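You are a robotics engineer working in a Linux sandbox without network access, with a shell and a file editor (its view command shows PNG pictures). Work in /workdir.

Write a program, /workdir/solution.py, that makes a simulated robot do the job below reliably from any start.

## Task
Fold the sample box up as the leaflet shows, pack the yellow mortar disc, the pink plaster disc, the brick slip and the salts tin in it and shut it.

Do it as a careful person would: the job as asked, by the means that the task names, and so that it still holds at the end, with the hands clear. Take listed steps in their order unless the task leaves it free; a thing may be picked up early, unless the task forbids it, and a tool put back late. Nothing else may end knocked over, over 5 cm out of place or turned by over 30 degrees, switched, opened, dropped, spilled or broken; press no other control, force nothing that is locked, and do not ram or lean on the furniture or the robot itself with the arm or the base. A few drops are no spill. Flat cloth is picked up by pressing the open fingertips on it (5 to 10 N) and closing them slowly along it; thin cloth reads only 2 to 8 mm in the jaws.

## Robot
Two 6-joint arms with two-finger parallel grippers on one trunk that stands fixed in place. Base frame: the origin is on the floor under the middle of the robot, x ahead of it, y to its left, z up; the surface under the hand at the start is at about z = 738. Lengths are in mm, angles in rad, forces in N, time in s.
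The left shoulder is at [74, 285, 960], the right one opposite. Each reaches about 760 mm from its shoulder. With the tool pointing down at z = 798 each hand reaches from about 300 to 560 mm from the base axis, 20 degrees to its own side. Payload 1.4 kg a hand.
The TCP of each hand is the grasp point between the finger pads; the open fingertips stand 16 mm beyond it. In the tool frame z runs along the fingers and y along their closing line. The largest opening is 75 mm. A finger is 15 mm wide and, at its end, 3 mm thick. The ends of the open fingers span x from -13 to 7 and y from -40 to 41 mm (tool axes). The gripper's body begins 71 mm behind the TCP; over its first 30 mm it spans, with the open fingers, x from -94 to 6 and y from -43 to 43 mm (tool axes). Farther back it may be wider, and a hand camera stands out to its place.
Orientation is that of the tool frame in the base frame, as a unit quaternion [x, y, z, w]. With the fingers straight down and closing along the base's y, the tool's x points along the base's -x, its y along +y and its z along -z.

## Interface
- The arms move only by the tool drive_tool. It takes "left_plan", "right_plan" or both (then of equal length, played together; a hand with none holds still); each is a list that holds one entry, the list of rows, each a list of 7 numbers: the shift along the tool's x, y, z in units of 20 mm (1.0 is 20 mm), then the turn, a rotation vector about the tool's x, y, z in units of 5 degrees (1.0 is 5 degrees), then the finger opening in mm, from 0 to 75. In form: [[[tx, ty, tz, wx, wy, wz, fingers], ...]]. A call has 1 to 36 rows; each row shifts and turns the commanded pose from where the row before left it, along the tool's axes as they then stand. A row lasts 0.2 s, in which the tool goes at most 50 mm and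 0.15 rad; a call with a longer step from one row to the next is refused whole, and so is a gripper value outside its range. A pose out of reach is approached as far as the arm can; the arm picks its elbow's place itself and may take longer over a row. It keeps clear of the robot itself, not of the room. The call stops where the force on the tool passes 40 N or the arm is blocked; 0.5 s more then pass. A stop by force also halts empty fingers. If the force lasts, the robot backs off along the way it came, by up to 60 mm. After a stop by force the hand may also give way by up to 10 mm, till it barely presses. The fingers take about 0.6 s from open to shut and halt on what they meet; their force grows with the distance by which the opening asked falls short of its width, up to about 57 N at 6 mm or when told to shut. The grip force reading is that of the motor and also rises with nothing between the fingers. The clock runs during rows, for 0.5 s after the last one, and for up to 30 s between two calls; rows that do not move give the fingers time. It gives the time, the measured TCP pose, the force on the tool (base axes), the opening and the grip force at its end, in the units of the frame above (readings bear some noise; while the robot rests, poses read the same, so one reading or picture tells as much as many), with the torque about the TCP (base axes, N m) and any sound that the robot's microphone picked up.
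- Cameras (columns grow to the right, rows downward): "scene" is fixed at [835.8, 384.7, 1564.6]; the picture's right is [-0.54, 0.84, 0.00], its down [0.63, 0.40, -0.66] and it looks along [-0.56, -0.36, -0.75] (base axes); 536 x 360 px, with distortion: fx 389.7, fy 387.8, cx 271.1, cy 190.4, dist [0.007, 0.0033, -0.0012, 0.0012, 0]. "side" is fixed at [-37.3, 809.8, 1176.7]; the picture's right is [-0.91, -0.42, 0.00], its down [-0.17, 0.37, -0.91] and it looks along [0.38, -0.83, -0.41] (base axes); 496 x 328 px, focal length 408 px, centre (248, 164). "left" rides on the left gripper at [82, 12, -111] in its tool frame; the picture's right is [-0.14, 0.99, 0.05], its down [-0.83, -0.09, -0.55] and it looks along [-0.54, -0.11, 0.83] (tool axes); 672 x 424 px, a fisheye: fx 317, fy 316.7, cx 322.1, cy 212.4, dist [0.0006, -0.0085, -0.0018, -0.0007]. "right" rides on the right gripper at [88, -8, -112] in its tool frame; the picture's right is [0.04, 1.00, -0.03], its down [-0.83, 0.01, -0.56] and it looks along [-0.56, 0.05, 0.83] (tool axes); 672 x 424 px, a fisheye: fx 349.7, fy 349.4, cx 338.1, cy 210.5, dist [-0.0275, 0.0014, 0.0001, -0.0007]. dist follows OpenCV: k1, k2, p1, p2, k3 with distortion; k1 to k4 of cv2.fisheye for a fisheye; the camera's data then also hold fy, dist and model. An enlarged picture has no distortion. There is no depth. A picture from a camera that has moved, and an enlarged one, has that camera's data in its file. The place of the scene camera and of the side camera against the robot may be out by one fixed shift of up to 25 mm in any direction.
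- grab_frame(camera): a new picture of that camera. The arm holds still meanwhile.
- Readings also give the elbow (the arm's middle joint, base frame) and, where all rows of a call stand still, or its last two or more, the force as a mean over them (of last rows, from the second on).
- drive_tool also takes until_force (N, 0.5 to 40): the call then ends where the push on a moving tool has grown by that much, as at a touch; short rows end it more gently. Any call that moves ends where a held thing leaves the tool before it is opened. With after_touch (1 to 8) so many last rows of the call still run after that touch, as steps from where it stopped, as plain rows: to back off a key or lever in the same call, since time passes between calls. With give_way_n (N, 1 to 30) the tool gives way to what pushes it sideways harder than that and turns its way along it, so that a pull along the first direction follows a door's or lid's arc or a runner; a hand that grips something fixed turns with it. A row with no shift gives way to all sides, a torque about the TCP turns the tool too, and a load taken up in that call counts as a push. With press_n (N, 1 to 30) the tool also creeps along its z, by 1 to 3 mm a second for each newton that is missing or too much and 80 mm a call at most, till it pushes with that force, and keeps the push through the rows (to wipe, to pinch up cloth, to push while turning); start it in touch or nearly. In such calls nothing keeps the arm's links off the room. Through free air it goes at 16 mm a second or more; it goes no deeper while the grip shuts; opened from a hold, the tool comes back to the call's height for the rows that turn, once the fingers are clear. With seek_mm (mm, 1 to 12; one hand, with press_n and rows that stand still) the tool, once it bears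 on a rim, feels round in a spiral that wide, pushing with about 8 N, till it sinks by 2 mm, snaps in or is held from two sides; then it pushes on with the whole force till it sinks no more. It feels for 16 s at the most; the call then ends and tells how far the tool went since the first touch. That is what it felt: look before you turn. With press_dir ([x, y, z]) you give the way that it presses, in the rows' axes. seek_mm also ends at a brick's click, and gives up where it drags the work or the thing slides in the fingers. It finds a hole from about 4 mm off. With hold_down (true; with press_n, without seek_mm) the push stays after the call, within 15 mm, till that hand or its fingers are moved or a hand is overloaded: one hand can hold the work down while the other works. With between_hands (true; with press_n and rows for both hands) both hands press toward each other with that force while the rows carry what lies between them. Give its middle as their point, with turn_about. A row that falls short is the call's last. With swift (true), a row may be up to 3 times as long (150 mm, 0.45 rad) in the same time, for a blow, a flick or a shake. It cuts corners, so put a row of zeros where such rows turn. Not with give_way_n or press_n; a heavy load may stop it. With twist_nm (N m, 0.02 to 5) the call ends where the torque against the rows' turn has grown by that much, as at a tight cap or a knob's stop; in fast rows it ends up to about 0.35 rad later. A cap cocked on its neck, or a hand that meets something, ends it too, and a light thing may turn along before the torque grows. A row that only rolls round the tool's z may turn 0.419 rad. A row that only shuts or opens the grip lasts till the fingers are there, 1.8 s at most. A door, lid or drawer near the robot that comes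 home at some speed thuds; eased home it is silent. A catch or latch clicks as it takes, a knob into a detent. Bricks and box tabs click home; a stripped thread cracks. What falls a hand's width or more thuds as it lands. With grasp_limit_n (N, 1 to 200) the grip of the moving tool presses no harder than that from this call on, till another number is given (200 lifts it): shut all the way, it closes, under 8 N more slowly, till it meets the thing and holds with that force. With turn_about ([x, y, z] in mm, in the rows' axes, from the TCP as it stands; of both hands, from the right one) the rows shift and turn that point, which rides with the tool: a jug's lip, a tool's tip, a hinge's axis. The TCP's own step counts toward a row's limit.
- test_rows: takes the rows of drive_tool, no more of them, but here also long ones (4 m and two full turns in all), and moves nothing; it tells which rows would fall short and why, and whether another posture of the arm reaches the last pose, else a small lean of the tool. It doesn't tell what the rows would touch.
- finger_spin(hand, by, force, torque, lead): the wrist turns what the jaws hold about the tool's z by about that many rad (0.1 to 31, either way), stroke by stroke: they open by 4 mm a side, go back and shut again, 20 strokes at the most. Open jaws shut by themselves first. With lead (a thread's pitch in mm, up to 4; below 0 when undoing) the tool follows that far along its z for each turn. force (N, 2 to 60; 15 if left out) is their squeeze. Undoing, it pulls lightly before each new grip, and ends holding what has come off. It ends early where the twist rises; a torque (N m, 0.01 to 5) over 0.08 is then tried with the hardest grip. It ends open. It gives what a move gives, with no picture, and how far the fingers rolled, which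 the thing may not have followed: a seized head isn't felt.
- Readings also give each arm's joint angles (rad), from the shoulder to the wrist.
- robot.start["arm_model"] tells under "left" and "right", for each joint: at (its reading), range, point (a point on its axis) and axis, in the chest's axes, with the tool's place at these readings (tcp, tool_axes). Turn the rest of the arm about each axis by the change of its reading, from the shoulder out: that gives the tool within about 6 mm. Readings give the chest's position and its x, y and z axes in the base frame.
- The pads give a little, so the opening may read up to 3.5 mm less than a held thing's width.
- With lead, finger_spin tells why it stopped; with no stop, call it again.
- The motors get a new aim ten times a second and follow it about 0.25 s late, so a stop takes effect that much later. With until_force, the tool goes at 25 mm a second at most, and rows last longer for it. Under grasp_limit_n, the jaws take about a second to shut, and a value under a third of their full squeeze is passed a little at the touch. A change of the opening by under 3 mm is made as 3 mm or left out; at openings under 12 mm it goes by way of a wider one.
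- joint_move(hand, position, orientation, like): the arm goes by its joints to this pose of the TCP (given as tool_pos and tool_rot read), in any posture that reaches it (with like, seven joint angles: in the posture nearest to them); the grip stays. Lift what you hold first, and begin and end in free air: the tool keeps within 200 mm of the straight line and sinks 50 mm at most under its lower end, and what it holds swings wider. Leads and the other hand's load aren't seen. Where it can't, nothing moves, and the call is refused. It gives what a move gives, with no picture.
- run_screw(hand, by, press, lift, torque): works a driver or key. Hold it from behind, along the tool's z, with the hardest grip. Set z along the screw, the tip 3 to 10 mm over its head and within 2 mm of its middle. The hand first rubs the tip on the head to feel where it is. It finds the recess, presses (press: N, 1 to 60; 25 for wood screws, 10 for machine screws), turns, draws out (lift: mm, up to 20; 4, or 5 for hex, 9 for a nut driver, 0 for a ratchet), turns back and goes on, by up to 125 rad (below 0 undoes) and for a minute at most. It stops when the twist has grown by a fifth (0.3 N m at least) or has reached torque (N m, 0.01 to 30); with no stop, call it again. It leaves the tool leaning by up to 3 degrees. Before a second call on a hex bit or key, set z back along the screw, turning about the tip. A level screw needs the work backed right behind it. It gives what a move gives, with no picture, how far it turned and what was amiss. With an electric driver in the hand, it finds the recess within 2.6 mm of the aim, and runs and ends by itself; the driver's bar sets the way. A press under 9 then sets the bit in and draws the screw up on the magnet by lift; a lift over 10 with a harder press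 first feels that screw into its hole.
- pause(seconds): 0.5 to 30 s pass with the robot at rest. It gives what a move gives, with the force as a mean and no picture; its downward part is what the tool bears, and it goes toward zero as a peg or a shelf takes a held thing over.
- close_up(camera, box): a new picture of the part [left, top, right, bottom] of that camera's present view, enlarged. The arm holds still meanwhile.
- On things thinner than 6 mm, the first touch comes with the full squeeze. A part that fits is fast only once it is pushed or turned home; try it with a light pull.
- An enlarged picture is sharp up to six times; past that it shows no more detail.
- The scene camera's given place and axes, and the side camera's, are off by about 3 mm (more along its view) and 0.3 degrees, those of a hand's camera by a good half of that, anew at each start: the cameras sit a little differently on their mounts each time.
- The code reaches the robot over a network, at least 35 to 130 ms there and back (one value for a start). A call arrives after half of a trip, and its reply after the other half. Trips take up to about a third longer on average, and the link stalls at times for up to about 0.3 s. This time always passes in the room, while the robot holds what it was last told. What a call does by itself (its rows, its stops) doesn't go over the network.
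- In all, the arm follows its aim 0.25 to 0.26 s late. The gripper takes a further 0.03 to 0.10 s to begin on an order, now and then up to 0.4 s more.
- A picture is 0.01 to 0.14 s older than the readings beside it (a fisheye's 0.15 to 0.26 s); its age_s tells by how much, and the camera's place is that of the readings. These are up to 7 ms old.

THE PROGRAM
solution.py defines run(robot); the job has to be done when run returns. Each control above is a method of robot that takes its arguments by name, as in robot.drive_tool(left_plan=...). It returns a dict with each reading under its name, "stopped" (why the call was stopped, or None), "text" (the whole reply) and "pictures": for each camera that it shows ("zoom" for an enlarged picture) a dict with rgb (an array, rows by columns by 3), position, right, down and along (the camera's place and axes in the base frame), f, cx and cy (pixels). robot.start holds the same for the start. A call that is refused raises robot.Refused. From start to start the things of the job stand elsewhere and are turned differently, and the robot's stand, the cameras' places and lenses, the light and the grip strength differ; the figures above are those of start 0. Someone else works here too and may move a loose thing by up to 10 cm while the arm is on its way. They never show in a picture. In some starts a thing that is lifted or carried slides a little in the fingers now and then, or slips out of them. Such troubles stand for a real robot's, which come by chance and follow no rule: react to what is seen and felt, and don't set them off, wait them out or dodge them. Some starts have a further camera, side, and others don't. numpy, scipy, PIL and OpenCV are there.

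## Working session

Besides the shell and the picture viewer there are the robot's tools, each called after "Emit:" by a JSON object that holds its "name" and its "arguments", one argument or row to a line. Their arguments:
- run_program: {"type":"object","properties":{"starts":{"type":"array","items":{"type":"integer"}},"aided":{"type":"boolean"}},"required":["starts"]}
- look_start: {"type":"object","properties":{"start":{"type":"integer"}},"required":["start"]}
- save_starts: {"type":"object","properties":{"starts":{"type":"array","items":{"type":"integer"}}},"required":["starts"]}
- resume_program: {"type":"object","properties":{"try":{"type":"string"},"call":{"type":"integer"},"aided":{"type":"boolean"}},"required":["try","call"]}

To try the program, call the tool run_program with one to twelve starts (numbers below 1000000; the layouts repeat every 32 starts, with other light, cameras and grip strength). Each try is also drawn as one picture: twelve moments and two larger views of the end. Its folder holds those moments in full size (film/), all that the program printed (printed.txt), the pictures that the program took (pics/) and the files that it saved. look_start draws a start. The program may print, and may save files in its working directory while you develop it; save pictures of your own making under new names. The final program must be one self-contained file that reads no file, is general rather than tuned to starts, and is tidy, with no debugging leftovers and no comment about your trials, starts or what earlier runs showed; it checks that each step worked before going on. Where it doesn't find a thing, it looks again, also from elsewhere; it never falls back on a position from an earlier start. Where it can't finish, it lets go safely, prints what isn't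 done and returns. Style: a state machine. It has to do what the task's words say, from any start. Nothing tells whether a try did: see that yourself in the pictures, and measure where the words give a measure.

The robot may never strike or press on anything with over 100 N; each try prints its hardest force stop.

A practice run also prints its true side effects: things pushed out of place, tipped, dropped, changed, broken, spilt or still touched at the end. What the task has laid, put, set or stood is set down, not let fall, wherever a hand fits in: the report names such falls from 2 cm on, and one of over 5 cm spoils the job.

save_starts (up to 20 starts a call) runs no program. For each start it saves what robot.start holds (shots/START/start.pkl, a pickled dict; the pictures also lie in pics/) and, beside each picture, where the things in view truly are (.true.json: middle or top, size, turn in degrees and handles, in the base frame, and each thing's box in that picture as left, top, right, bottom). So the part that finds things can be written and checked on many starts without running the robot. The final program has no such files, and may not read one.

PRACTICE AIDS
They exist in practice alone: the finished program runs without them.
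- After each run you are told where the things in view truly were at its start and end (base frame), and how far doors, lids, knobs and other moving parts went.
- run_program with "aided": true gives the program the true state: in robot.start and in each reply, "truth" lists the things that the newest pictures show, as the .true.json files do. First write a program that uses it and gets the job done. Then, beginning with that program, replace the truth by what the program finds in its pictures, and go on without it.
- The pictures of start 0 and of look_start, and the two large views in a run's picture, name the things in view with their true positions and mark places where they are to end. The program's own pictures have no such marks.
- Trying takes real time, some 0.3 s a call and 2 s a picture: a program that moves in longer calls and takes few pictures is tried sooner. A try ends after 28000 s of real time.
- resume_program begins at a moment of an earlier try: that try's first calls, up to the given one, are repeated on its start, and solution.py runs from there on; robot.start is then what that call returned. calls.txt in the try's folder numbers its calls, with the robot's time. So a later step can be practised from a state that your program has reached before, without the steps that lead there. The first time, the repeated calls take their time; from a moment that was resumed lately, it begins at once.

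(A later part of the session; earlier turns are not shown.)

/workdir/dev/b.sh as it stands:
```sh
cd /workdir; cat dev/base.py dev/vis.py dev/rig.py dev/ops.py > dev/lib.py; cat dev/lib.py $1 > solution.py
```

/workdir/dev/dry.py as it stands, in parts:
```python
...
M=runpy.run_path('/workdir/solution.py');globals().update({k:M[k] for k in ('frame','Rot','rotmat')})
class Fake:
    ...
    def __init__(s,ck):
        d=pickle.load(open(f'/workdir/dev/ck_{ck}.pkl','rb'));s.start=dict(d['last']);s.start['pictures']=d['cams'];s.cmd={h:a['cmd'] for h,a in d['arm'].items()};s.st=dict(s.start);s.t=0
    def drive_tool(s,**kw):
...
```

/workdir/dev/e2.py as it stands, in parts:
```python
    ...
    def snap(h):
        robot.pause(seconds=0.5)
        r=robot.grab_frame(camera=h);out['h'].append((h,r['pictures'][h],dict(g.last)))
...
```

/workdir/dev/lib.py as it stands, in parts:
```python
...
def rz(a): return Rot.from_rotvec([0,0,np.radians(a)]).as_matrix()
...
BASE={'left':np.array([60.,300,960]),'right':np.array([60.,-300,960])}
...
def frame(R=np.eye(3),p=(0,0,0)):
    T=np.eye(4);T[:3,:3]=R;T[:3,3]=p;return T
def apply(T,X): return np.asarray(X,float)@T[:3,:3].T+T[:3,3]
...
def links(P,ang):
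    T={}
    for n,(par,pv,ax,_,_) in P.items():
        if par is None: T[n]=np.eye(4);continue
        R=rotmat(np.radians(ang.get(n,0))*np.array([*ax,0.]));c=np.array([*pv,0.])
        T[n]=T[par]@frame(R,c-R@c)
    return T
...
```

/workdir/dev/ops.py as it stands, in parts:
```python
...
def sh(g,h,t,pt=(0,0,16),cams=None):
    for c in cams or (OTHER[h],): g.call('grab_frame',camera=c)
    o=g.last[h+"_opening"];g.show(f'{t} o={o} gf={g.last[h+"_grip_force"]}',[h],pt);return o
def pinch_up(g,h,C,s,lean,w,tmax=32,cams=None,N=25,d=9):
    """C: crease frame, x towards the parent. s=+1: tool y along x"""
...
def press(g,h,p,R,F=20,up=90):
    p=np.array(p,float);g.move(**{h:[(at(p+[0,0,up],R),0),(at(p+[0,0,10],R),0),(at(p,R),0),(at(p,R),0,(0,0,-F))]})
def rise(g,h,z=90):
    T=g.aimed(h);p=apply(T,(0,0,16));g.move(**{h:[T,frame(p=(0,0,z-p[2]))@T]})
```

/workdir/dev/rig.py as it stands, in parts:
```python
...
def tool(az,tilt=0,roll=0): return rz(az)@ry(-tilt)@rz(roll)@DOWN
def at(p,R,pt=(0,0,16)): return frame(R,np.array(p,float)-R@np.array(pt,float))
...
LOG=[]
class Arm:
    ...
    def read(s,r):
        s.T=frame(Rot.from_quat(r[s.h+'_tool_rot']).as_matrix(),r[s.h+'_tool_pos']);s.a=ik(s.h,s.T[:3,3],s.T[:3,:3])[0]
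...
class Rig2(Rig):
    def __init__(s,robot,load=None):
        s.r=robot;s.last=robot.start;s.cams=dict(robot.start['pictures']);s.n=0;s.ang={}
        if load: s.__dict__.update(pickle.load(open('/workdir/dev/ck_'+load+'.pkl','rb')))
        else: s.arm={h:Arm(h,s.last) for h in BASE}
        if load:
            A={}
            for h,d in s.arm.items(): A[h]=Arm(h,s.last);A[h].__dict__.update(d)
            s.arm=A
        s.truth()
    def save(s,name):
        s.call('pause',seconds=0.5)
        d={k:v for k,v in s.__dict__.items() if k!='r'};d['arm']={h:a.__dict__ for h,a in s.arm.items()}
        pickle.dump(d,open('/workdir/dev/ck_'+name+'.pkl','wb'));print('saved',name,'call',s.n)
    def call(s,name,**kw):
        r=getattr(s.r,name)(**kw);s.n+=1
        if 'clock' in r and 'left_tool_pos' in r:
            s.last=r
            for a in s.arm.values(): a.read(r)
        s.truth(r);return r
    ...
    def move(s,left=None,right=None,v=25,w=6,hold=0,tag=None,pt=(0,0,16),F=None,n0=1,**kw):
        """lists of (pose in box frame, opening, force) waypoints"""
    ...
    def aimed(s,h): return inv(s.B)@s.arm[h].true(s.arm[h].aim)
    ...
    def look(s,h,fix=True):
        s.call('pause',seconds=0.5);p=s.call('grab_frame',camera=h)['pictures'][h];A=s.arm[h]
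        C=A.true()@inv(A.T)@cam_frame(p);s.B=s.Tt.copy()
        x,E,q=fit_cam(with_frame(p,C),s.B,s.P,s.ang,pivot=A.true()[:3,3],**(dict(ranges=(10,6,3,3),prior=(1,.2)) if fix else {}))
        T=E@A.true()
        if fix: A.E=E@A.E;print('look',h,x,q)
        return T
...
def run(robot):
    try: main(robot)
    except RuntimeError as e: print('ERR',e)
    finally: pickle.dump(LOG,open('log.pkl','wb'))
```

Emit:
{"name": "resume_program", "arguments": {
  "try": "023_start0",
  "call": 121,
  "aided": true
}}

```text
start 0: the program ran to its end; ended at 348 s after 115 calls; force stops 0; side effects: post box left side is still touched; post box left front ear is still touched; picture: runs/025_start0/film.png
truly, at the start (base frame, mm): sample box middle [411.0, 42.0, 740.0], turned 15.0 degrees; yellow mortar disc middle [455.0, -254.0, 747.0], turned 60.0 degrees; sample box inside top [411.0, 44.0, 741.0], turned 15.0 degrees; pink plaster disc middle [247.0, -174.0, 747.0], turned -177.0 degrees; brick slip middle [371.0, -262.0, 747.0], turned 89.0 degrees; salts tin middle [307.0, -386.0, 748.0], turned 97.0 degrees; sample box left side middle [290.0, 10.0, 740.0], turned to 0.0 degrees (shut 90.0, open 0.0); sample box left back ear middle [261.0, 122.0, 740.0], turned to 0.0 degrees (shut 90.0, open 0.0); sample box left front ear middle [319.0, -101.0, 740.0], turned to -0.0 degrees (shut 90.0, open 0.0); sample box back wall middle [381.0, 156.0, 740.0], turned to -0.0 degrees (shut 90.0, open 0.0); sample box front wall middle [441.0, -71.0, 740.0], turned to -0.0 degrees (shut 90.0, open 0.0); sample box left lid wing middle [241.0, 239.0, 740.0], turned to 0.0 degrees (shut 90.0, open 0.0); sample box wall top middle [449.0, -102.0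, 740.0], turned to -0.0 degrees (shut 90.0, open 0.0); sample box inner wall middle [457.0, -132.0, 740.0], turned to -0.0 degrees (shut 90.0, open 0.0); sample box lid middle [353.0, 264.0, 740.0], turned to 0.0 degrees (shut 90.0, open 0.0); sample box right side middle [533.0, 74.0, 740.0], turned to 0.0 degrees (shut 90.0, open 0.0)
truly, at the end (base frame, mm): sample box middle [400.0, 39.0, 740.0], turned 19.0 degrees; yellow mortar disc middle [455.0, -254.0, 747.0], turned 60.0 degrees; sample box inside top [399.0, 41.0, 741.0], turned 19.0 degrees; pink plaster disc middle [247.0, -174.0, 747.0], turned -177.0 degrees; brick slip middle [371.0, -262.0, 747.0], turned 89.0 degrees; salts tin middle [307.0, -386.0, 748.0], turned 97.0 degrees; sample box left front ear middle [350.0, -48.0, 768.0], turned to 133.5 degrees (shut 90.0, open 0.0); sample box left side middle [308.0, 7.0, 768.0], turned to 90.0 degrees (shut 90.0, open 0.0); sample box left back ear middle [269.0, 115.0, 768.0], turned to -0.7 degrees (shut 90.0, open 0.0); sample box front wall middle [439.0, -72.0, 740.0], turned to -0.0 degrees (shut 90.0, open 0.0); sample box wall top middle [449.0, -101.0, 740.0], turned to 0.1 degrees (shut 90.0, open 0.0); sample box back wall middle [360.0, 150.0, 740.0], turned to 0.0 degrees (shut 90.0, open 0.0); sample box inner wall middle [460.0, -130.0, 740.0], turned to -0.0 degrees (shut 90.0, open 0.0); sample box right front ear middle [499.0, -20.0, 773.0], turned to 83.4 degrees (shut 90.0, open 0.0); sample box right side middle [497.0, 74.0, 767.0], turned to 78.4 degrees (shut 90.0, open 0.0); sample box left lid wing middle [214.0, 221.0, 740.0], turned to 0.0 degrees (shut 90.0, open 0.0)
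truly, parts that move: sample box left side turns from 90 (shut) to 0 (open) degrees: 0 at the start, 0 to 90.4 on the way, 90 at the end; sample box left back ear turns from 90 (shut) to 0 (open) degrees: 0 at the start, -0.7 to 0 on the way, -0.7 at the end; sample box left front ear turns from 90 (shut) to 0 (open) degrees: -0 at the start, -0.8 to 134.3 on the way, 133.5 at the end; sample box back wall turns from 90 (shut) to 0 (open) degrees: -0 at the start, -1.6 to -0 on the way, 0 at the end; sample box front wall turns from 90 (shut) to 0 (open) degrees: -0 at the start, -0 to 1.4 on the way, -0 at the end; sample box left lid wing turns from 90 (shut) to 0 (open) degrees: 0 at the start, 0 to 0 on the way, 0 at the end; sample box wall top turns from 90 (shut) to 0 (open) degrees: -0 at the start, -0 to 0.1 on the way, 0.1 at the end; sample box inner wall turns from 90 (shut) to 0 (open) degrees: -0 at the start, -0 to -0 on the way, -0 at the end
e[14. 0.1 7.5] F[-1.7 -0. 0.4] fearR=38
163 off o=0.0 gf=42.7: r[109.7 -123.7 29.4] e[0.2 -1.9 1.7] F[-0.4 0.2 -0.2] fearR=17
166 80 o=0.0 gf=43.0: r[65.4 -102.7 28.8] e[4.8 -4.7 1. ] F[-0.6 0.6 0.4] fearR=74
169 off o=0.0 gf=42.5: r[96.7 -125.7 28.2] e[0.4 -1.7 0.4] F[0.3 0.3 -0.9] fearR=36
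172 120 o=0.0 gf=42.5: r[62.7 -81.5 27.9] e[1.6 -9.8 0.1] F[0.1 1.5 -1.3] fearR=122
175 off o=0.0 gf=42.8: r[84.1 -122.4 29.5] e[0.9 -1. 1.7] F[-0.2 0.1 -0.4] fearR=63
178 140 o=0.0 gf=43.0: r[64.7 -71.7 28.9] e[-3.3 -11.4 1.1] F[1. 1.7 -2.3] fearR=139
181 off o=0.0 gf=42.2: r[78. -118.4 28.6] e[0.8 0.1 0.8] F[-0.5 -0.1 0.2] fearR=73
184 160 o=0.0 gf=43.0: r[70.5 -68. 28.9] e[-7.8 -16.1 1.1] F[2.3 2.3 -4. ] box[3 0 0] 2/0 fearR=143
187 off o=0.0 gf=42.3: r[73.5 -115.6 29.4] e[1.7 -1.1 1.6] F[-0.2 0.1 -0.6] box[3 0 0] 2/0 fearR=79
190 175 o=0.0 gf=42.9: r[76.7 -65.5 30.2] e[-11. -17.4 2.4] F[2.6 2.5 -4.1] box[5 0 0] 3/0 fearR=147
193 off o=0.0 gf=42.7: r[67.8 -113.4 26.5] e[-1.5 -1.2 -1.3] F[-0.6 -0.1 0.5] box[5 0 0] 3/0 fearR=84
look left [ 0.4 -0.1 -1.3  0.  -0.   0.1] (55, 140, 0.32)
201 hold o=2.3 gf=57.1: l[-98.3 36. -0.8] e[-1.3 6. -1.8] F[0.1 -1.3 -16.1] box[2 -1 0] 1/0 sideL=90 sideR=78
look right [ 7.8 -0.1  0.2  0.1  0.   1.1] (106, 110, 0.12)
208 40 o=0.0 gf=42.9: r[-97.6 -117.3 31.6] e[-20.4 1.2 3.9] F[2.2 0.1 -3.1] fearL=48
211 off o=0.0 gf=43.0: r[-111.4 -122.2 25.6] e[-1.9 -0.3 -2.2] F[0.5 0.2 -0.3] fearL=22
214 80 o=0.0 gf=42.5: r[-69.6 -103.7 28.6] e[-9. -5.7 0.8] F[0.9 0.7 -1.9] fearL=86
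217 off o=0.0 gf=42.3: r[-96.9 -125.9 25.9] e[-0.6 -1.9 -1.9] F[0.4 0.8 -0.1] fearL=43
220 120 o=0.0 gf=42.6: r[-63.1 -81. 28.8] e[-2. -9.3 1. ] F[-0. 1.4 -1.2] fearL=115
223 off o=0.0 gf=43.3: r[-83.4 -122.7 26.3] e[-0.2 -1.3 -1.5] F[0.5 0.5 -0.6] fearL=60
226 140 o=0.0 gf=42.5: r[-63.2 -70.4 29.1] e[4.8 -10.2 1.3] F[-0.4 1.7 -0.7] box[0 0 0] -1/0 fearL=134
229 off o=0.0 gf=42.4: r[-79.3 -119.6 26.3] e[-2.2 -1.1 -1.5] F[0.5 0.3 0.4] box[0 0 0] -1/0 fearL=71
{'the right wrist leant on something, up to 7 N': ''}
232 160 o=0.0 gf=42.8: r[-60. -68.6 29.7] e[18.3 -16.7 1.9] F[-1.8 2.7 -1.1] box[0 0 0] -1/0 fearL=132
{'the right wrist leant on something, up to 7 N': ''}
235 off o=0.0 gf=42.7: r[-73.1 -116.6 26.1] e[-1.3 -2.1 -1.7] F[0.5 0.5 -0.1] box[0 0 0] -1/0 fearL=74
{'right hand out of reach, approached as far as the arm can': 'row 9 (row 9: the arm would meet the other arm; short by 10.0 mm and 0.0 rad)', 'the right wrist leant on something, up to 8 N': ''}
ERR reach
```

```bash
cd /workdir; head -17 runs/025_start0/printed.txt
```

```text
look left [-3.4 -2.8  2.  -0.  -0.3 -1.2] (115, 153, 0.25)
127 touch o=65.0 gf=0.1: l[87.5 33. 0.9] e[0.5 3. -0.6] F[-0.7 -0.2 -4.1] 
129 press o=65.0 gf=0.4: l[88. 35. -3.7] e[0. 5. -5.2] F[-0.1 0.4 -22.1] 
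131 lift o=52.1 gf=13.4: l[88.3 35.7 -4.7] e[-5.1 5.7 -9.6] F[-3. 1.4 -18.4] box[-2 0 0] 1/0 sideR=34
134 open o=74.9 gf=0.1: l[88.4 31.3 9.7] e[0.4 1.3 1.7] F[-0.2 -0. -0.3] box[-2 0 0] 1/0 sideR=13
137 14 o=74.9 gf=1.4: l[147.1 32.7 2.5] e[-4.4 2.7 2.7] F[-3.1 -0.2 -1.1] sideR=14
139 50 o=74.9 gf=1.2: l[133.7 39.7 19.4] e[-0.3 9.7 -10.1] F[-5.6 -0.1 2.9] box[-6 3 0] 2/0 sideR=30
141 90 o=74.9 gf=1.3: l[112.6 37.5 44.6] e[14.1 7.5 1. ] F[-4.3 -1.1 2.1] box[-6 3 2] 2/1 back=-2 front=1 sideR=64
143 138 o=74.9 gf=2.0: l[60.5 36.6 23.3] e[-5.2 6.6 -6.9] F[-5.8 0.1 -2.4] box[-7 3 0] 3/0 back=0 front=-0 sideR=135
146 off o=74.9 gf=0.1: l[90.5 30.9 71.6] e[1. 0.9 1.6] F[-0.2 -0.2 -0.8] box[-7 3 0] 3/0 sideR=78
saved p6 call 147
look left [-0.5  0.6 -0.4  0.3  0.1  0.6] (88, 182, 0.21)
153 hold o=2.3 gf=57.0: l[95.8 32.9 0.2] e[-1.2 2.9 -0.8] F[0.3 -0.8 -14.2] box[0 0 0] -1/0 sideR=90
look right [-2.9 -2.3 -0.2 -0.   0.  -0.9] (29, 39, 0.12)
160 40 o=0.0 gf=42.9: r[91.2 -118.4 35.3] e[14. 0.1 7.5] F[-1.7 -0. 0.4] fearR=38
163 off o=0.0 gf=42.7: r[109.7 -123.7 29.4] e[0.2 -1.9 1.7] F[-0.4 0.2 -0.2] fearR=17
166 80 o=0.0 gf=43.0: r[65.4 -102.7 28.8] e[4.8 -4.7 1. ] F[-0.6 0.6 0.4] fearR=74
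```

View /workdir/runs/025_start0/film.png

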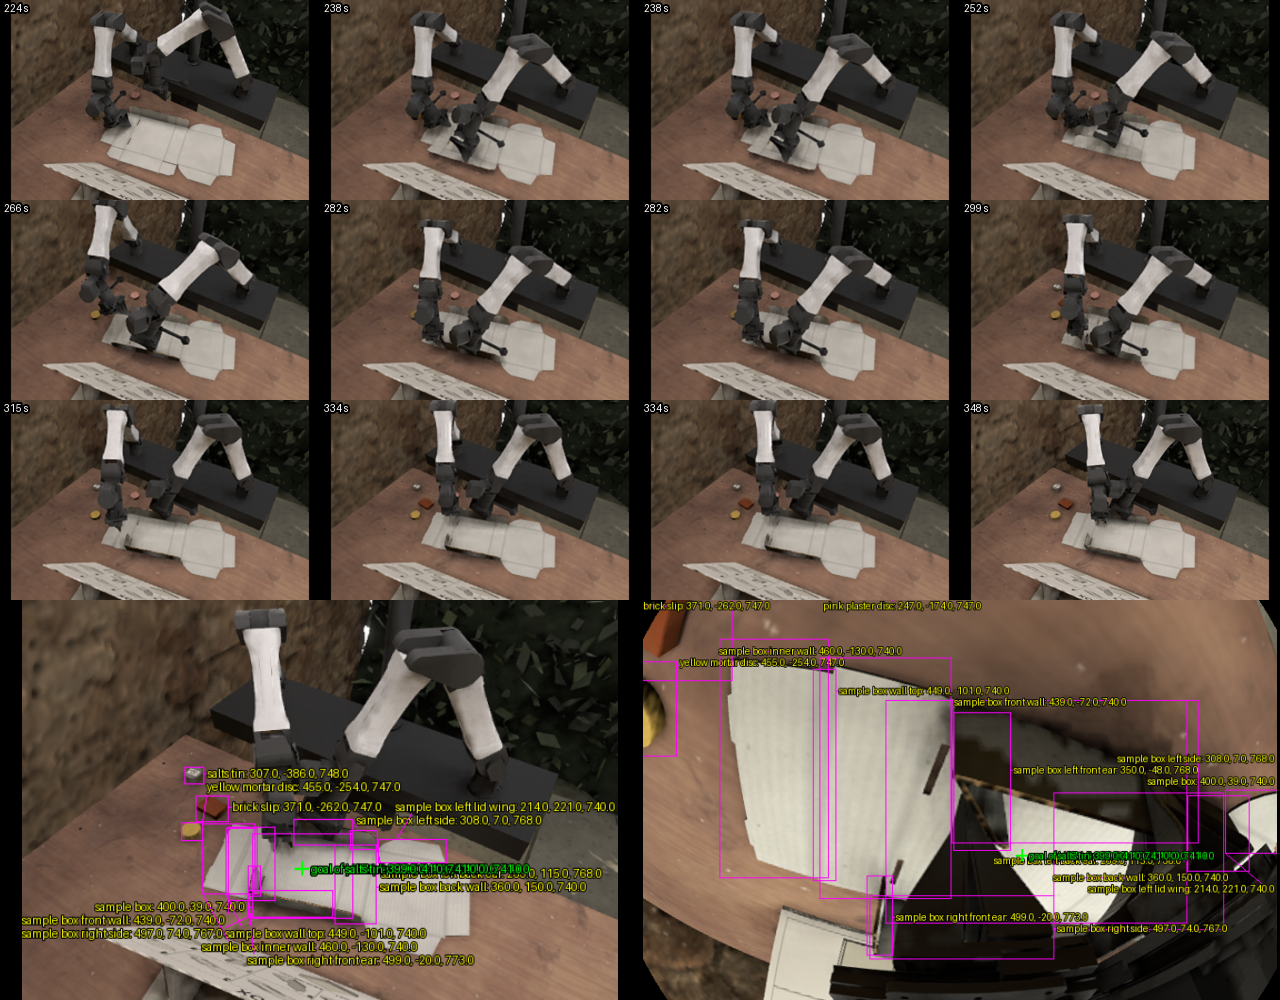

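```bash
cd /workdir; python3 - <<'E'
s=open('dev/rig.py').read()
s=s.replace("""        if load: s.__dict__.update(pickle.load(open('/workdir/dev/ck_'+load+'.pkl','rb')))""","""        if load: s.__dict__.update(ckload(load))""")
s=s.replace("LOG=[]","""LOG=[];SNAP={}
def ckload(k):
    if ':' in k:
        import glob;r,n=k.split(':');d=pickle.loads(pickle.load(open(glob.glob(f'/workdir/runs/{r}*/snap.pkl')[0],'rb'))[int(n)]);d['cams']={};return d
    return pickle.load(open('/workdir/dev/ck_'+k+'.pkl','rb'))""")
s=s.replace("""        r=getattr(s.r,name)(**kw);s.n+=1""","""        s.snap();r=getattr(s.r,name)(**kw);s.n+=1""")
s=s.replace("    def save(s,name):","""    def snap(s):
        d={k:v for k,v in s.__dict__.items() if k not in ('r','cams')};d['arm']={h:a.__dict__ for h,a in s.arm.items()};d['last']={k:v for k,v in s.last.items() if k!='pictures'};SNAP[s.n]=pickle.dumps(d);SNAP['g']=s
    def save(s,name):""")
s=s.replace("    finally: pickle.dump(LOG,open('log.pkl','wb'))","""    finally:
        if 'g' in SNAP: SNAP['g'].snap();SNAP.pop('g')
        pickle.dump(SNAP,open('snap.pkl','wb'))""")
open('dev/rig.py','w').write(s)
s=open('dev/dry.py').read().replace("d=pickle.load(open(f'/workdir/dev/ck_{ck}.pkl','rb'))","d=M['ckload'](ck)").replace("[-900:]","[-500:]").replace("[-300:]","[-150:]");open('dev/dry.py','w').write(s)
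E
cat >> dev/ops.py <<'E'
def ear(g,h,n,R):
    a=g.W/2;b=g.D/2;H=g.H;sx=1 if n[-1]=='R' else -1;sy=1 if n[0]=='b' else -1
    def E(th,dz=0,F=0):
        T=links(g.P,{'sideL':90,'sideR':90,n:th})[n];return (at(apply(T,[sx*(a+H-26),sy*(b-3.5+38),-7])+[0,0,dz],R),0,T[:3,2]*F)
    g.move(**{h:[E(-25,60)]});g.look(h);g.move(**{h:E(-25)})
    g.move(**{h:[E(t,0,1) for t in range(-10,130,15)]+[E(140,0,3.5)]},v=12,hold=5);sh(g,h,n,cams=BASE)
    g.move(**{h:[E(140),E(110),E(80),E(60),E(60,60)]});sh(g,h,'off',cams=BASE);g.B=g.Tt.copy()
E
cat > dev/e.py <<'E'
def main(robot):
    g=Rig2(robot,'p6')
    a=g.W/2;b=g.D/2;H=g.H
    rise(g,'right')
    for n,sx in (('fearR',1),('fearL',-1)):
        R=tool(-90,28)
        g.move((at([sx*a,45,80],R),50));g.look('left')
        g.move([(at([sx*a,45,3],R),50),(at([sx*a,45,1],R),0),(at([sx*a,45,1],R),0,(0,0,-2)),(at([sx*a,45,1],R),0,(0,0,-18))]])
        ear(g,'right',n,tool(40,20+10*sx,-20))
        g.move((g.aimed('left'),50),hold=2);rise(g,'left')
    g.move(at([0,170,90],tool(-30,25)))
    press(g,'right',[0,-60,1],tool(60,30,-45))
    ear(g,'left','bearL',tool(-70,15,20));ear(g,'left','bearR',tool(-45,25,20))
    rise(g,'right')
    pinch_up(g,'right',frame(rz(90),(0,-b-H-7,0)),1,15,H-2.4,cams=BASE,d=12)
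E
sh dev/b.sh dev/e.py;python3 dev/dry.py p6
```

```text
Traceback (most recent call last):
  File "/workdir/dev/dry.py", line 2, in <module>
    M=runpy.run_path('/workdir/solution.py');globals().update({k:M[k] for k in ('frame','Rot','rotmat')})
  File "/workdir/solution.py", line 361
    g.move([(at([sx*a,45,3],R),50),(at([sx*a,45,1],R),0),(at([sx*a,45,1],R),0,(0,0,-2)),(at([sx*a,45,1],R),0,(0,0,-18))]])
                                                                                                                        ^
SyntaxError: closing parenthesis ']' does not match opening parenthesis '('
```

```bash
cd /workdir; sed -i 's/(0,0,-18))\]\])/(0,0,-18))])/; s/,1,15,H-2.4/,1,-10,H-2.4/' dev/e.py; sh dev/b.sh dev/e.py;python3 dev/dry.py p6
```

```text
dry ok
```

Emit:
{"name": "resume_program", "arguments": {
  "try": "025_start0",
  "call": 147,
  "aided": true
}}

```text
start 0: the program ran to its end; ended at 351 s after 73 calls; force stops 0; side effects: none; picture: runs/026_start0/film.png
truly, at the start (base frame, mm): sample box middle [411.0, 42.0, 740.0], turned 15.0 degrees; yellow mortar disc middle [455.0, -254.0, 747.0], turned 60.0 degrees; sample box inside top [411.0, 44.0, 741.0], turned 15.0 degrees; pink plaster disc middle [247.0, -174.0, 747.0], turned -177.0 degrees; brick slip middle [371.0, -262.0, 747.0], turned 89.0 degrees; salts tin middle [307.0, -386.0, 748.0], turned 97.0 degrees; sample box left side middle [290.0, 10.0, 740.0], turned to 0.0 degrees (shut 90.0, open 0.0); sample box left back ear middle [261.0, 122.0, 740.0], turned to 0.0 degrees (shut 90.0, open 0.0); sample box left front ear middle [319.0, -101.0, 740.0], turned to -0.0 degrees (shut 90.0, open 0.0); sample box back wall middle [381.0,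 156.0, 740.0], turned to -0.0 degrees (shut 90.0, open 0.0); sample box front wall middle [441.0, -71.0, 740.0], turned to -0.0 degrees (shut 90.0, open 0.0); sample box left lid wing middle [241.0, 239.0, 740.0], turned to 0.0 degrees (shut 90.0, open 0.0); sample box wall top middle [449.0, -102.0, 740.0], turned to -0.0 degrees (shut 90.0, open 0.0); sample box inner wall middle [457.0, -132.0, 740.0], turned to -0.0 degrees (shut 90.0, open 0.0); sample box lid middle [353.0, 264.0, 740.0], turned to 0.0 degrees (shut 90.0, open 0.0); sample box right side middle [533.0, 74.0, 740.0], turned to 0.0 degrees (shut 90.0, open 0.0)
truly, at the end (base frame, mm): sample box middle [398.0, 42.0, 740.0], turned 17.0 degrees; yellow mortar disc middle [455.0, -254.0, 747.0], turned 60.0 degrees; sample box inside top [398.0, 44.0, 741.0], turned 17.0 degrees; pink plaster disc middle [247.0, -174.0, 747.0], turned -177.0 degrees; brick slip middle [371.0, -262.0, 747.0], turned 89.0 degrees; salts tin middle [307.0, -386.0, 748.0], turned 97.0 degrees; sample box inner wall middle [452.0, -129.0, 744.0], turned to 4.1 degrees (shut 90.0, open 0.0); sample box wall top middle [442.0, -100.0, 740.0], turned to 3.2 degrees (shut 90.0, open 0.0); sample box front wall middle [433.0, -70.0, 740.0], turned to -0.0 degrees (shut 90.0, open 0.0); sample box right back ear middle [448.0, 154.0, 777.0], turned to 78.3 degrees (shut 90.0, open 0.0); sample box left front ear middle [356.0, -60.0, 771.0], turned to 92.3 degrees (shut 90.0, open 0.0); sample box back wall middle [363.0, 154.0, 740.0], turned to 0.0 degrees (shut 90.0, open 0.0); sample box right front ear middle [501.0, -15.0, 777.0], turned to 90.7 degrees (shut 90.0, open 0.0); sample box right side middle [501.0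, 75.0, 766.0], turned to 67.3 degrees (shut 90.0, open 0.0); sample box right lid wing middle [438.0, 299.0, 740.0], turned to 0.0 degrees (shut 90.0, open 0.0); sample box lid middle [329.0, 261.0, 740.0], turned to 0.0 degrees (shut 90.0, open 0.0)
truly, parts that move: sample box left side turns from 90 (shut) to 0 (open) degrees: 0 at the start, 0 to 94.1 on the way, 83.9 at the end; sample box left back ear turns from 90 (shut) to 0 (open) degrees: 0 at the start, -0.7 to 28.4 on the way, 28.3 at the end; sample box left front ear turns from 90 (shut) to 0 (open) degrees: -0 at the start, -0.8 to 171.2 on the way, 92.3 at the end; sample box back wall turns from 90 (shut) to 0 (open) degrees: -0 at the start, -1.6 to -0 on the way, 0 at the end; sample box front wall turns from 90 (shut) to 0 (open) degrees: -0 at the start, -0.1 to 1.4 on the way, -0 at the end; sample box left lid wing turns from 90 (shut) to 0 (open) degrees: 0 at the start, 0 to 0 on the way, 0 at the end; sample box wall top turns from 90 (shut) to 0 (open) degrees: -0 at the start, -0 to 18.3 on the way, 3.2 at the end; sample box inner wall turns from 90 (shut) to 0 (open) degrees: -0 at the start, -0.1 to 19.8 on the way, 4.1 at the end
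look left [-1.  -0.1 -0.9  0.1  0.3  0.7] (97, 187, 0.27)
look right [-2.4 -3.4 -0.3 -0.   0.  -0.9] (38, 54, 0.09)
159 fearR o=0.0 gf=43.2: r[79.3 -56.3 39.4] e[12. 4.6 9.6] F[1.3 1.8 -1.1] sideR=90 fearR=168
162 off o=0.0 gf=42.3: r[66.7 -111.8 87.6] e[-0.9 -1.3 -2.2] F[-1.2 -0.7 3.2] fearR=91
look left [ 2.3  0.1 -1.6  0.1 -0.  -0. ] (59, 148, 0.3)
look right [ 5.5  1.   0.3  0.1 -0.1  0.3] (117, 130, 0.14)
175 fearL o=0.0 gf=42.5: r[-80.5 -60.1 29.8] e[-13.3 0.8 0. ] F[-0.7 2.1 -1.6] sideL=90 fearL=171 sideR=78
178 off o=0.0 gf=42.6: r[-68. -112.2 88.3] e[-0.4 -1.6 -1.4] F[-0.1 -0. 3.5] fearL=92
look left [ 2.1 -1.5 -0.1 -0.3  0.   0.5] (61, 112, 0.18)
189 bearL o=0.0 gf=40.1: l[-97.3 120. 34.4] e[-30.1 59.1 4.6] F[-0.6 -9.8 -12.3] sideL=94 bearL=27 fearL=94
192 off o=0.0 gf=39.6: l[-71. 107.9 89.5] e[-3.4 -2.6 -0.2] F[0.8 1.2 2.9] bearL=28
look left [-3.9 -3.7  1.5 -0.  -0.  -0.1] (75, 126, 0.19)
199 bearR o=0.0 gf=40.2: l[83.9 51.9 39.7] e[16.7 -9. 9.9] F[1.2 -2.1 -2. ] sideL=84 fearL=92 sideR=65 bearR=146
202 off o=0.0 gf=39.8: l[68.6 110.8 88.3] e[1. 0.2 -1.5] F[-1.2 1.2 4.2] bearR=78
look right [-1.7  2.9  0.5  0.  -0.1  0.9] (47, 83, 0.14)
210 touch o=66.1 gf=1.8: r[0.3 -140.2 2.7] e[0.3 -1.4 1.2] F[0.4 1. -5.9] 
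213 press o=66.1 gf=2.0: r[-3.9 -141.5 -1.7] e[-3.9 -1.8 -3.2] F[-0.4 0. -25.2] 
216 lift o=61.6 gf=7.2: r[-1.3 -141.7 4.1] e[-1.3 3.7 -0.9] F[0.1 -0.1 -23.5] top=18 inner=20 sideR=66 fearR=105
220 open o=74.9 gf=0.1: r[-2.5 -139.7 4.6] e[-2.5 0.1 -3.4] F[-0.1 -0.5 3. ] box[0 4 0] -1/0 top=3 inner=4 sideR=67 fearR=91
```

```bash
cd /workdir; sed -i 's/E(-25,60)/E(-40,60)/; s/h:E(-25)/h:E(-40)/; s/E(140,0,3.5)/E(140,0,2.5)/' dev/ops.py
cat > dev/e.py <<'E'
def main(robot):
    g=Rig2(robot,'026:178')
    a=g.W/2;b=g.D/2;H=g.H
    g.move((g.aimed('left'),50),hold=2);rise(g,'left')
    g.move(at([0,170,90],tool(-30,25)))
    for n,sx in (('bearL',-1),('bearR',1)):
        R=tool(90,28);y=-30
        g.move(right=(at([sx*a,y,80],R),50));g.look('right')
        g.move(right=[(at([sx*a,y,3],R),40),(at([sx*a,y,1],R),0),(at([sx*a,y,1],R),0,(0,0,-2)),(at([sx*a,y,1],R),0,(0,0,-18))])
        ear(g,'left',n,tool(-55,22+6*sx,20))
        g.move(right=(g.aimed('right'),30),hold=2);rise(g,'right')
E
sh dev/b.sh dev/e.py;python3 dev/dry.py 026:178
```

```text
188 bearL o=55 gf=56.7: l[-76.8 53.1 29.1] e[-9.6 -7.8 -0.7] F[0. 0. 0.] 
191 off o=55 gf=56.7: l[-66.1 108.7 94.8] e[1.5 -1.9 5. ] F[0. 0. 0.] 

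,y,80],R),50));g.look('right')
    ~~~~~~^^^^^^^^^^^^^^^^^^^^^^^^^^^^^^
  File "/workdir/solution.py", line 264, in move
    if min(m,(c-LO).min(),(HI-c).min())<0.005: raise RuntimeError(f'unreachable {h} {apply(inv(s.B)@T,(0,0,16))} {np.degrees(c)} {m}')
                                               ^^^^^^^^^^^^^^^^^^^^^^^^^^^^^^^^^^^^^^^^^^^^^^^^^^^^^^^^^^^^^^^^^^^^^^^^^^^^^^^^^^^^^^^
RuntimeError: unreachable right [ 97. -30.  80.] [ 32.3  78.2 -77.1  82.   29.4 -70.4] -0.011562920440524068
```

```bash
cd /workdir; sed -i 's/R=tool(90,28);y=-30/R=tool(90,33+5*sx);y=-28/' dev/e.py
cat >> dev/e.py <<'E'
    press(g,'left',[0,45,1],tool(-70,30,30))
    pinch_up(g,'right',frame(rz(90),(0,-b-H-7,0)),1,-10,H-2.4,cams=BASE,d=12,tmax=30)
    R=tool(0,10);f=(0,-37.5,16)
    def W(ph,ro,s=6,F=(0,2,1)):
        T=links(g.P,{'front':ph,'top':ro/2,'inner':ro/2})['inner'];return (at(apply(T,[0,-b-2*H-4.6,-1.5])-[0,0,s],R,f),75,F)
    g.move(right=[at([0,-b-2*H-10,0],R,f),at([0,-b-2*H,-2],R,f),(at([0,-b-2*H-4,-2],R,f),75,(0,4,0))],v=4,pt=f)
    for w in ((5,20,6,(0,4,1)),(15,35,6,(0,4,1)),(30,40),(50,45),(75,45),(92,45)):
        g.move(right=W(*w),pt=f,v=6);sh(g,'right',w[:2],f,cams=['right'])
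E
sh dev/b.sh dev/e.py;python3 dev/dry.py 026:178
```

```text
dry ok
```

Emit:
{"name": "resume_program", "arguments": {
  "try": "026_start0",
  "call": 178,
  "aided": true
}}

```text
start 0: the program ran to its end; ended at 328 s after 19 calls; force stops 0; side effects: none; picture: runs/027_start0/film.png
truly, at the start (base frame, mm): sample box middle [411.0, 42.0, 740.0], turned 15.0 degrees; yellow mortar disc middle [455.0, -254.0, 747.0], turned 60.0 degrees; sample box inside top [411.0, 44.0, 741.0], turned 15.0 degrees; pink plaster disc middle [247.0, -174.0, 747.0], turned -177.0 degrees; brick slip middle [371.0, -262.0, 747.0], turned 89.0 degrees; salts tin middle [307.0, -386.0, 748.0], turned 97.0 degrees; sample box left side middle [290.0, 10.0, 740.0], turned to 0.0 degrees (shut 90.0, open 0.0); sample box left back ear middle [261.0, 122.0, 740.0], turned to 0.0 degrees (shut 90.0, open 0.0); sample box left front ear middle [319.0, -101.0, 740.0], turned to -0.0 degrees (shut 90.0, open 0.0); sample box back wall middle [381.0, 156.0, 740.0], turned to -0.0 degrees (shut 90.0, open 0.0); sample box front wall middle [441.0, -71.0, 740.0], turned to -0.0 degrees (shut 90.0, open 0.0); sample box left lid wing middle [241.0, 239.0, 740.0], turned to 0.0 degrees (shut 90.0, open 0.0); sample box wall top middle [449.0, -102.0, 740.0], turned to -0.0 degrees (shut 90.0, open 0.0); sample box inner wall middle [457.0, -132.0, 740.0], turned to -0.0 degrees (shut 90.0, open 0.0); sample box lid middle [353.0, 264.0, 740.0], turned to 0.0 degrees (shut 90.0, open 0.0); sample box right side middle [533.0, 74.0, 740.0], turned to 0.0 degrees (shut 90.0, open 0.0)
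truly, at the end (base frame, mm): sample box middle [401.0, 40.0, 740.0], turned 18.0 degrees; yellow mortar disc middle [455.0, -254.0, 747.0], turned 60.0 degrees; sample box inside top [401.0, 41.0, 741.0], turned 18.0 degrees; pink plaster disc middle [247.0, -174.0, 747.0], turned -177.0 degrees; brick slip middle [371.0, -262.0, 747.0], turned 89.0 degrees; salts tin middle [307.0, -386.0, 748.0], turned 97.0 degrees; sample box left side middle [306.0, 9.0, 768.0], turned to 84.1 degrees (shut 90.0, open 0.0); sample box left back ear middle [306.0, 104.0, 771.0], turned to 80.9 degrees (shut 90.0, open 0.0); sample box left front ear middle [360.0, -63.0, 771.0], turned to 92.3 degrees (shut 90.0, open 0.0); sample box back wall middle [365.0, 151.0, 740.0], turned to -0.0 degrees (shut 90.0, open 0.0); sample box left lid wing middle [221.0, 226.0, 740.0], turned to 0.0 degrees (shut 90.0, open 0.0); sample box front wall middle [437.0, -72.0, 740.0], turned to 0.0 degrees (shut 90.0, open 0.0); sample box lid middle [331.0, 258.0, 740.0], turned to -0.0 degrees (shut 90.0, open 0.0); sample box wall top middle [447.0, -102.0, 740.0], turned to 0.1 degrees (shut 90.0, open 0.0); sample box right back ear middle [465.0, 181.0, 767.0], turned to -0.7 degrees (shut 90.0, open 0.0); sample box right front ear middle [498.0, -19.0, 773.0], turned to 90.6 degrees (shut 90.0, open 0.0)
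truly, parts that move: sample box left side turns from 90 (shut) to 0 (open) degrees: 0 at the start, 0 to 90 on the way, 84.1 at the end; sample box left back ear turns from 90 (shut) to 0 (open) degrees: 0 at the start, -0.7 to 150.8 on the way, 80.9 at the end; sample box left front ear turns from 90 (shut) to 0 (open) degrees: -0 at the start, -0.7 to 171.2 on the way, 92.3 at the end; sample box back wall turns from 90 (shut) to 0 (open) degrees: -0 at the start, -0.2 to -0 on the way, -0 at the end; sample box front wall turns from 90 (shut) to 0 (open) degrees: -0 at the start, -0 to 0.2 on the way, 0 at the end; sample box left lid wing turns from 90 (shut) to 0 (open) degrees: 0 at the start, 0 to 0 on the way, 0 at the end; sample box wall top turns from 90 (shut) to 0 (open) degrees: -0 at the start, -0 to 0.1 on the way, 0.1 at the end; sample box inner wall turns from 90 (shut) to 0 (open) degrees: -0 at the start, -0 to -0 on the way, -0 at the end
look right [-2.5 -1.9  1.  -0.6 -0.5  0.2] (113, 207, 0.21)
look left [ 1.7 -0.3  0.4 -0.2 -0.1  0.4] (71, 108, 0.15)
192 bearL o=0.0 gf=40.6: l[-75.8 61.4 30.7] e[-8.6 0.5 1. ] F[-0.5 -1.5 -2.4] bearL=151
195 off o=0.0 gf=40.6: l[-67.8 112.6 89.3] e[-0.2 2. -0.5] F[-0.5 0.9 4.7] bearL=81
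ERR unreachable right [ 97. -28.  80.] [ 29.   79.7 -77.1  79.8  40.4 -73.3] -0.0021899431380234093
```

```bash
cd /workdir && ls dev runs | tail -80 && wc -l dev/*.py && cat dev/base.py
```

```text
dev:
b.sh
base.py
cam.py
ck_cal0.pkl
ck_p1.pkl
ck_p2.pkl
ck_p3.pkl
ck_p4.pkl
ck_p5.pkl
ck_p6.pkl
ck_p7.pkl
ck_s1.pkl
dry.py
e.py
e1.py
e2.py
e3.py
kp.py
lib.py
m.png
m2.png
m3.png
mont.py
ops.py
rig.py
summ.py
vis.py

runs:
003_start2
004_start2
005_start20
005_start28
006_start19
006_start9
007_start0
008_start0
009_start0
010_start0
011_start0
012_start0
013_start0
014_start0
015_start0
016_start0
017_start0
018_start0
019_start0
020_start0
021_start0
022_start0
023_start0
024_start0
025_start0
026_start0
027_start0
   81 dev/base.py
   26 dev/cam.py
   24 dev/dry.py
   19 dev/e.py
   19 dev/e1.py
   19 dev/e2.py
   11 dev/e3.py
    8 dev/kp.py
  353 dev/lib.py
   10 dev/mont.py
   28 dev/ops.py
  150 dev/rig.py
   11 dev/summ.py
   94 dev/vis.py
  853 total
import pickle, time, os
import numpy as np, cv2
from scipy.spatial.transform import Rotation as Rot

def rx(a): return Rot.from_rotvec([np.radians(a),0,0]).as_matrix()
def ry(a): return Rot.from_rotvec([0,np.radians(a),0]).as_matrix()
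def rz(a): return Rot.from_rotvec([0,0,np.radians(a)]).as_matrix()
def unit(v): v=np.asarray(v,float); return v/np.linalg.norm(v)
def rotvec(R): return Rot.from_matrix(R).as_rotvec()
def rotmat(v): return Rot.from_rotvec(v).as_matrix()
DOWN=np.diag([-1.,1,-1])
T0=np.array([[0,0,1.],[0,1,0],[-1,0,0]])
BASE={'left':np.array([60.,300,960]),'right':np.array([60.,-300,960])}
LO=np.array([-2.58,-1.536,0.035-np.pi/2,-1.536,-1.536,-2.059]);HI=np.array([2.58,2.059,3.054-np.pi/2,1.536,1.536,2.059])
def canon(side,q):
    s=1 if side=='right' else -1
    return np.array([s*q[0],q[1],q[3]-np.pi/2,q[4],-s*(q[5]-np.pi/2),s*q[6]])
def fk(side,a,links=False):
    d=np.degrees(a);R=rz(d[0]);p=BASE[side]+R@[20,0,0];L=[p]
    R=R@ry(d[1]);p=p+R@[0,0,264];L.append(p)
    R=R@ry(d[2]);p=p+R@[245,0,60];L.append(p)
    R=R@ry(d[3]);p=p+R@[74,0,0];L.append(p)
    R=R@rz(d[4])@rx(d[5]);p=p+R@[166.3,0,-44]
    return (p,R@T0,L) if links else (p,R@T0)
def ik(side,p,R):
    """joint angles and margin (rad, <0 when out of reach)"""
    w=p-R@[44,0,166.3]-BASE[side];a1=np.arctan2(w[1],w[0])
    c,s=np.cos(a1),np.sin(a1)
    M=np.array([[c,s,0],[-s,c,0],[0,0,1]])@R@T0.T
    a5=np.arcsin(np.clip(M[1,0],-1,1));ph=np.arctan2(-M[2,0],M[0,0]);a6=np.arctan2(-M[1,2],M[1,1])
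    if ph<-2: ph+=2*np.pi
    r=np.hypot(w[0],w[1])-20-74*np.cos(ph);z=w[2]+74*np.sin(ph)
    l1,l2=264,np.hypot(245,60);d=np.hypot(r,z)
    ce=(d*d-l1*l1-l2*l2)/(2*l1*l2);e=np.arccos(np.clip(ce,-1,1))
    a2=np.arctan2(r,z)-np.arctan2(l2*np.sin(e),l1+l2*np.cos(e));a3=e-np.arctan2(245,60)
    a=np.array([a1,a2,a3,ph-a2-a3,a5,a6])
    m=min((a-LO).min(),(HI-a).min(),(l1+l2-d)/100)
    return a,m
def project(p,X):
    X=np.asarray(X,float)
    R=np.array([p['right'],p['down'],p['along']]); c=(X-np.array(p['position']))@R.T
    fx=p['f'];fy=p.get('fy',fx); m=p.get('model')
    if m=='fisheye':
        r=np.hypot(c[...,0],c[...,1]);th=np.arctan2(r,c[...,2]);k=p['dist']
        td=th*(1+k[0]*th**2+k[1]*th**4+k[2]*th**6+k[3]*th**8); s=td/np.maximum(r,1e-9)
        x=c[...,0]*s;y=c[...,1]*s
    else:
        z=np.maximum(c[...,2],1e-6);x=c[...,0]/z;y=c[...,1]/z
        if m=='radial':
            k1,k2,p1,p2,k3=p['dist'];r2=x*x+y*y;g=1+k1*r2+k2*r2**2+k3*r2**3
            x,y=x*g+2*p1*x*y+p2*(r2+2*x*x),y*g+p1*(r2+2*y*y)+2*p2*x*y
    return np.stack([fx*x+p['cx'],fy*y+p['cy']],-1)

class Rig:
    def __init__(s,robot):
        s.r=robot;s.last=robot.start;s.log=[]
        s.cmd={h:s.pose(h) for h in BASE};s.grip={h:float(min(75,max(0,s.last[h+'_opening']))) for h in BASE}
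        s.cams=dict(robot.start['pictures'])
    def pose(s,h): return np.array(s.last[h+'_tool_pos']),Rot.from_quat(s.last[h+'_tool_rot']).as_matrix()
    def zoom(s,cam,X,size):
        if cam not in s.cams: s.cams[cam]=s.r.grab_frame(camera=cam)['pictures'][cam]
        p=s.cams[cam];u,v=project(p,X);d=np.dot(np.array(X)-p['position'],p['along']);h=size/2*p['f']/d
        H,W=p['rgb'].shape[:2]
        return s.r.close_up(camera=cam,box=[int(max(0,u-1.5*h)),int(max(0,v-h)),int(min(W,u+1.5*h)),int(min(H,v+h))])
    def rows(s,start,poses):
        p,R=start;out=[]
        for q,S,g in poses:
            out.append([*(R.T@(q-p)/20),*(np.degrees(rotvec(R.T@S))/5),g]);p,R=q,S
        return [[float(x) for x in r] for r in out]
    def go(s,h,p,R=None,g=None,v=30,w=0.12,hold=0,frm=None,**kw):
        p0,R0=frm or s.cmd[h];p=np.array(p,float);R=R0 if R is None else R;g=s.grip[h] if g is None else g
        rv=rotvec(R0.T@R);n=int(max(1,np.ceil(np.linalg.norm(p-p0)/v),np.ceil(np.linalg.norm(rv)/w)))
        P=[(p0+(p-p0)*i/n,R0@rotmat(rv*i/n),g) for i in range(1,n+1)]+[(p,R,g)]*hold
        rows=s.rows((p0,R0),P)
        for i in range(0,len(rows),36):
            s.last=s.r.drive_tool(**{h+'_plan':[rows[i:i+36]]},**kw)
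            if s.last['stopped']: print('STOPPED',s.last['stopped']);break
        s.cmd[h]=(p,R);s.grip[h]=g
        q,S=s.pose(h)
        print(h,'t',s.last['clock'],'goal',p.round(1),'err',(q-p).round(1),np.degrees(rotvec(S@R.T)).round(1),'F',s.last[h+'_wrist_force'],'o',s.last[h+'_opening'])
        return s.last
```

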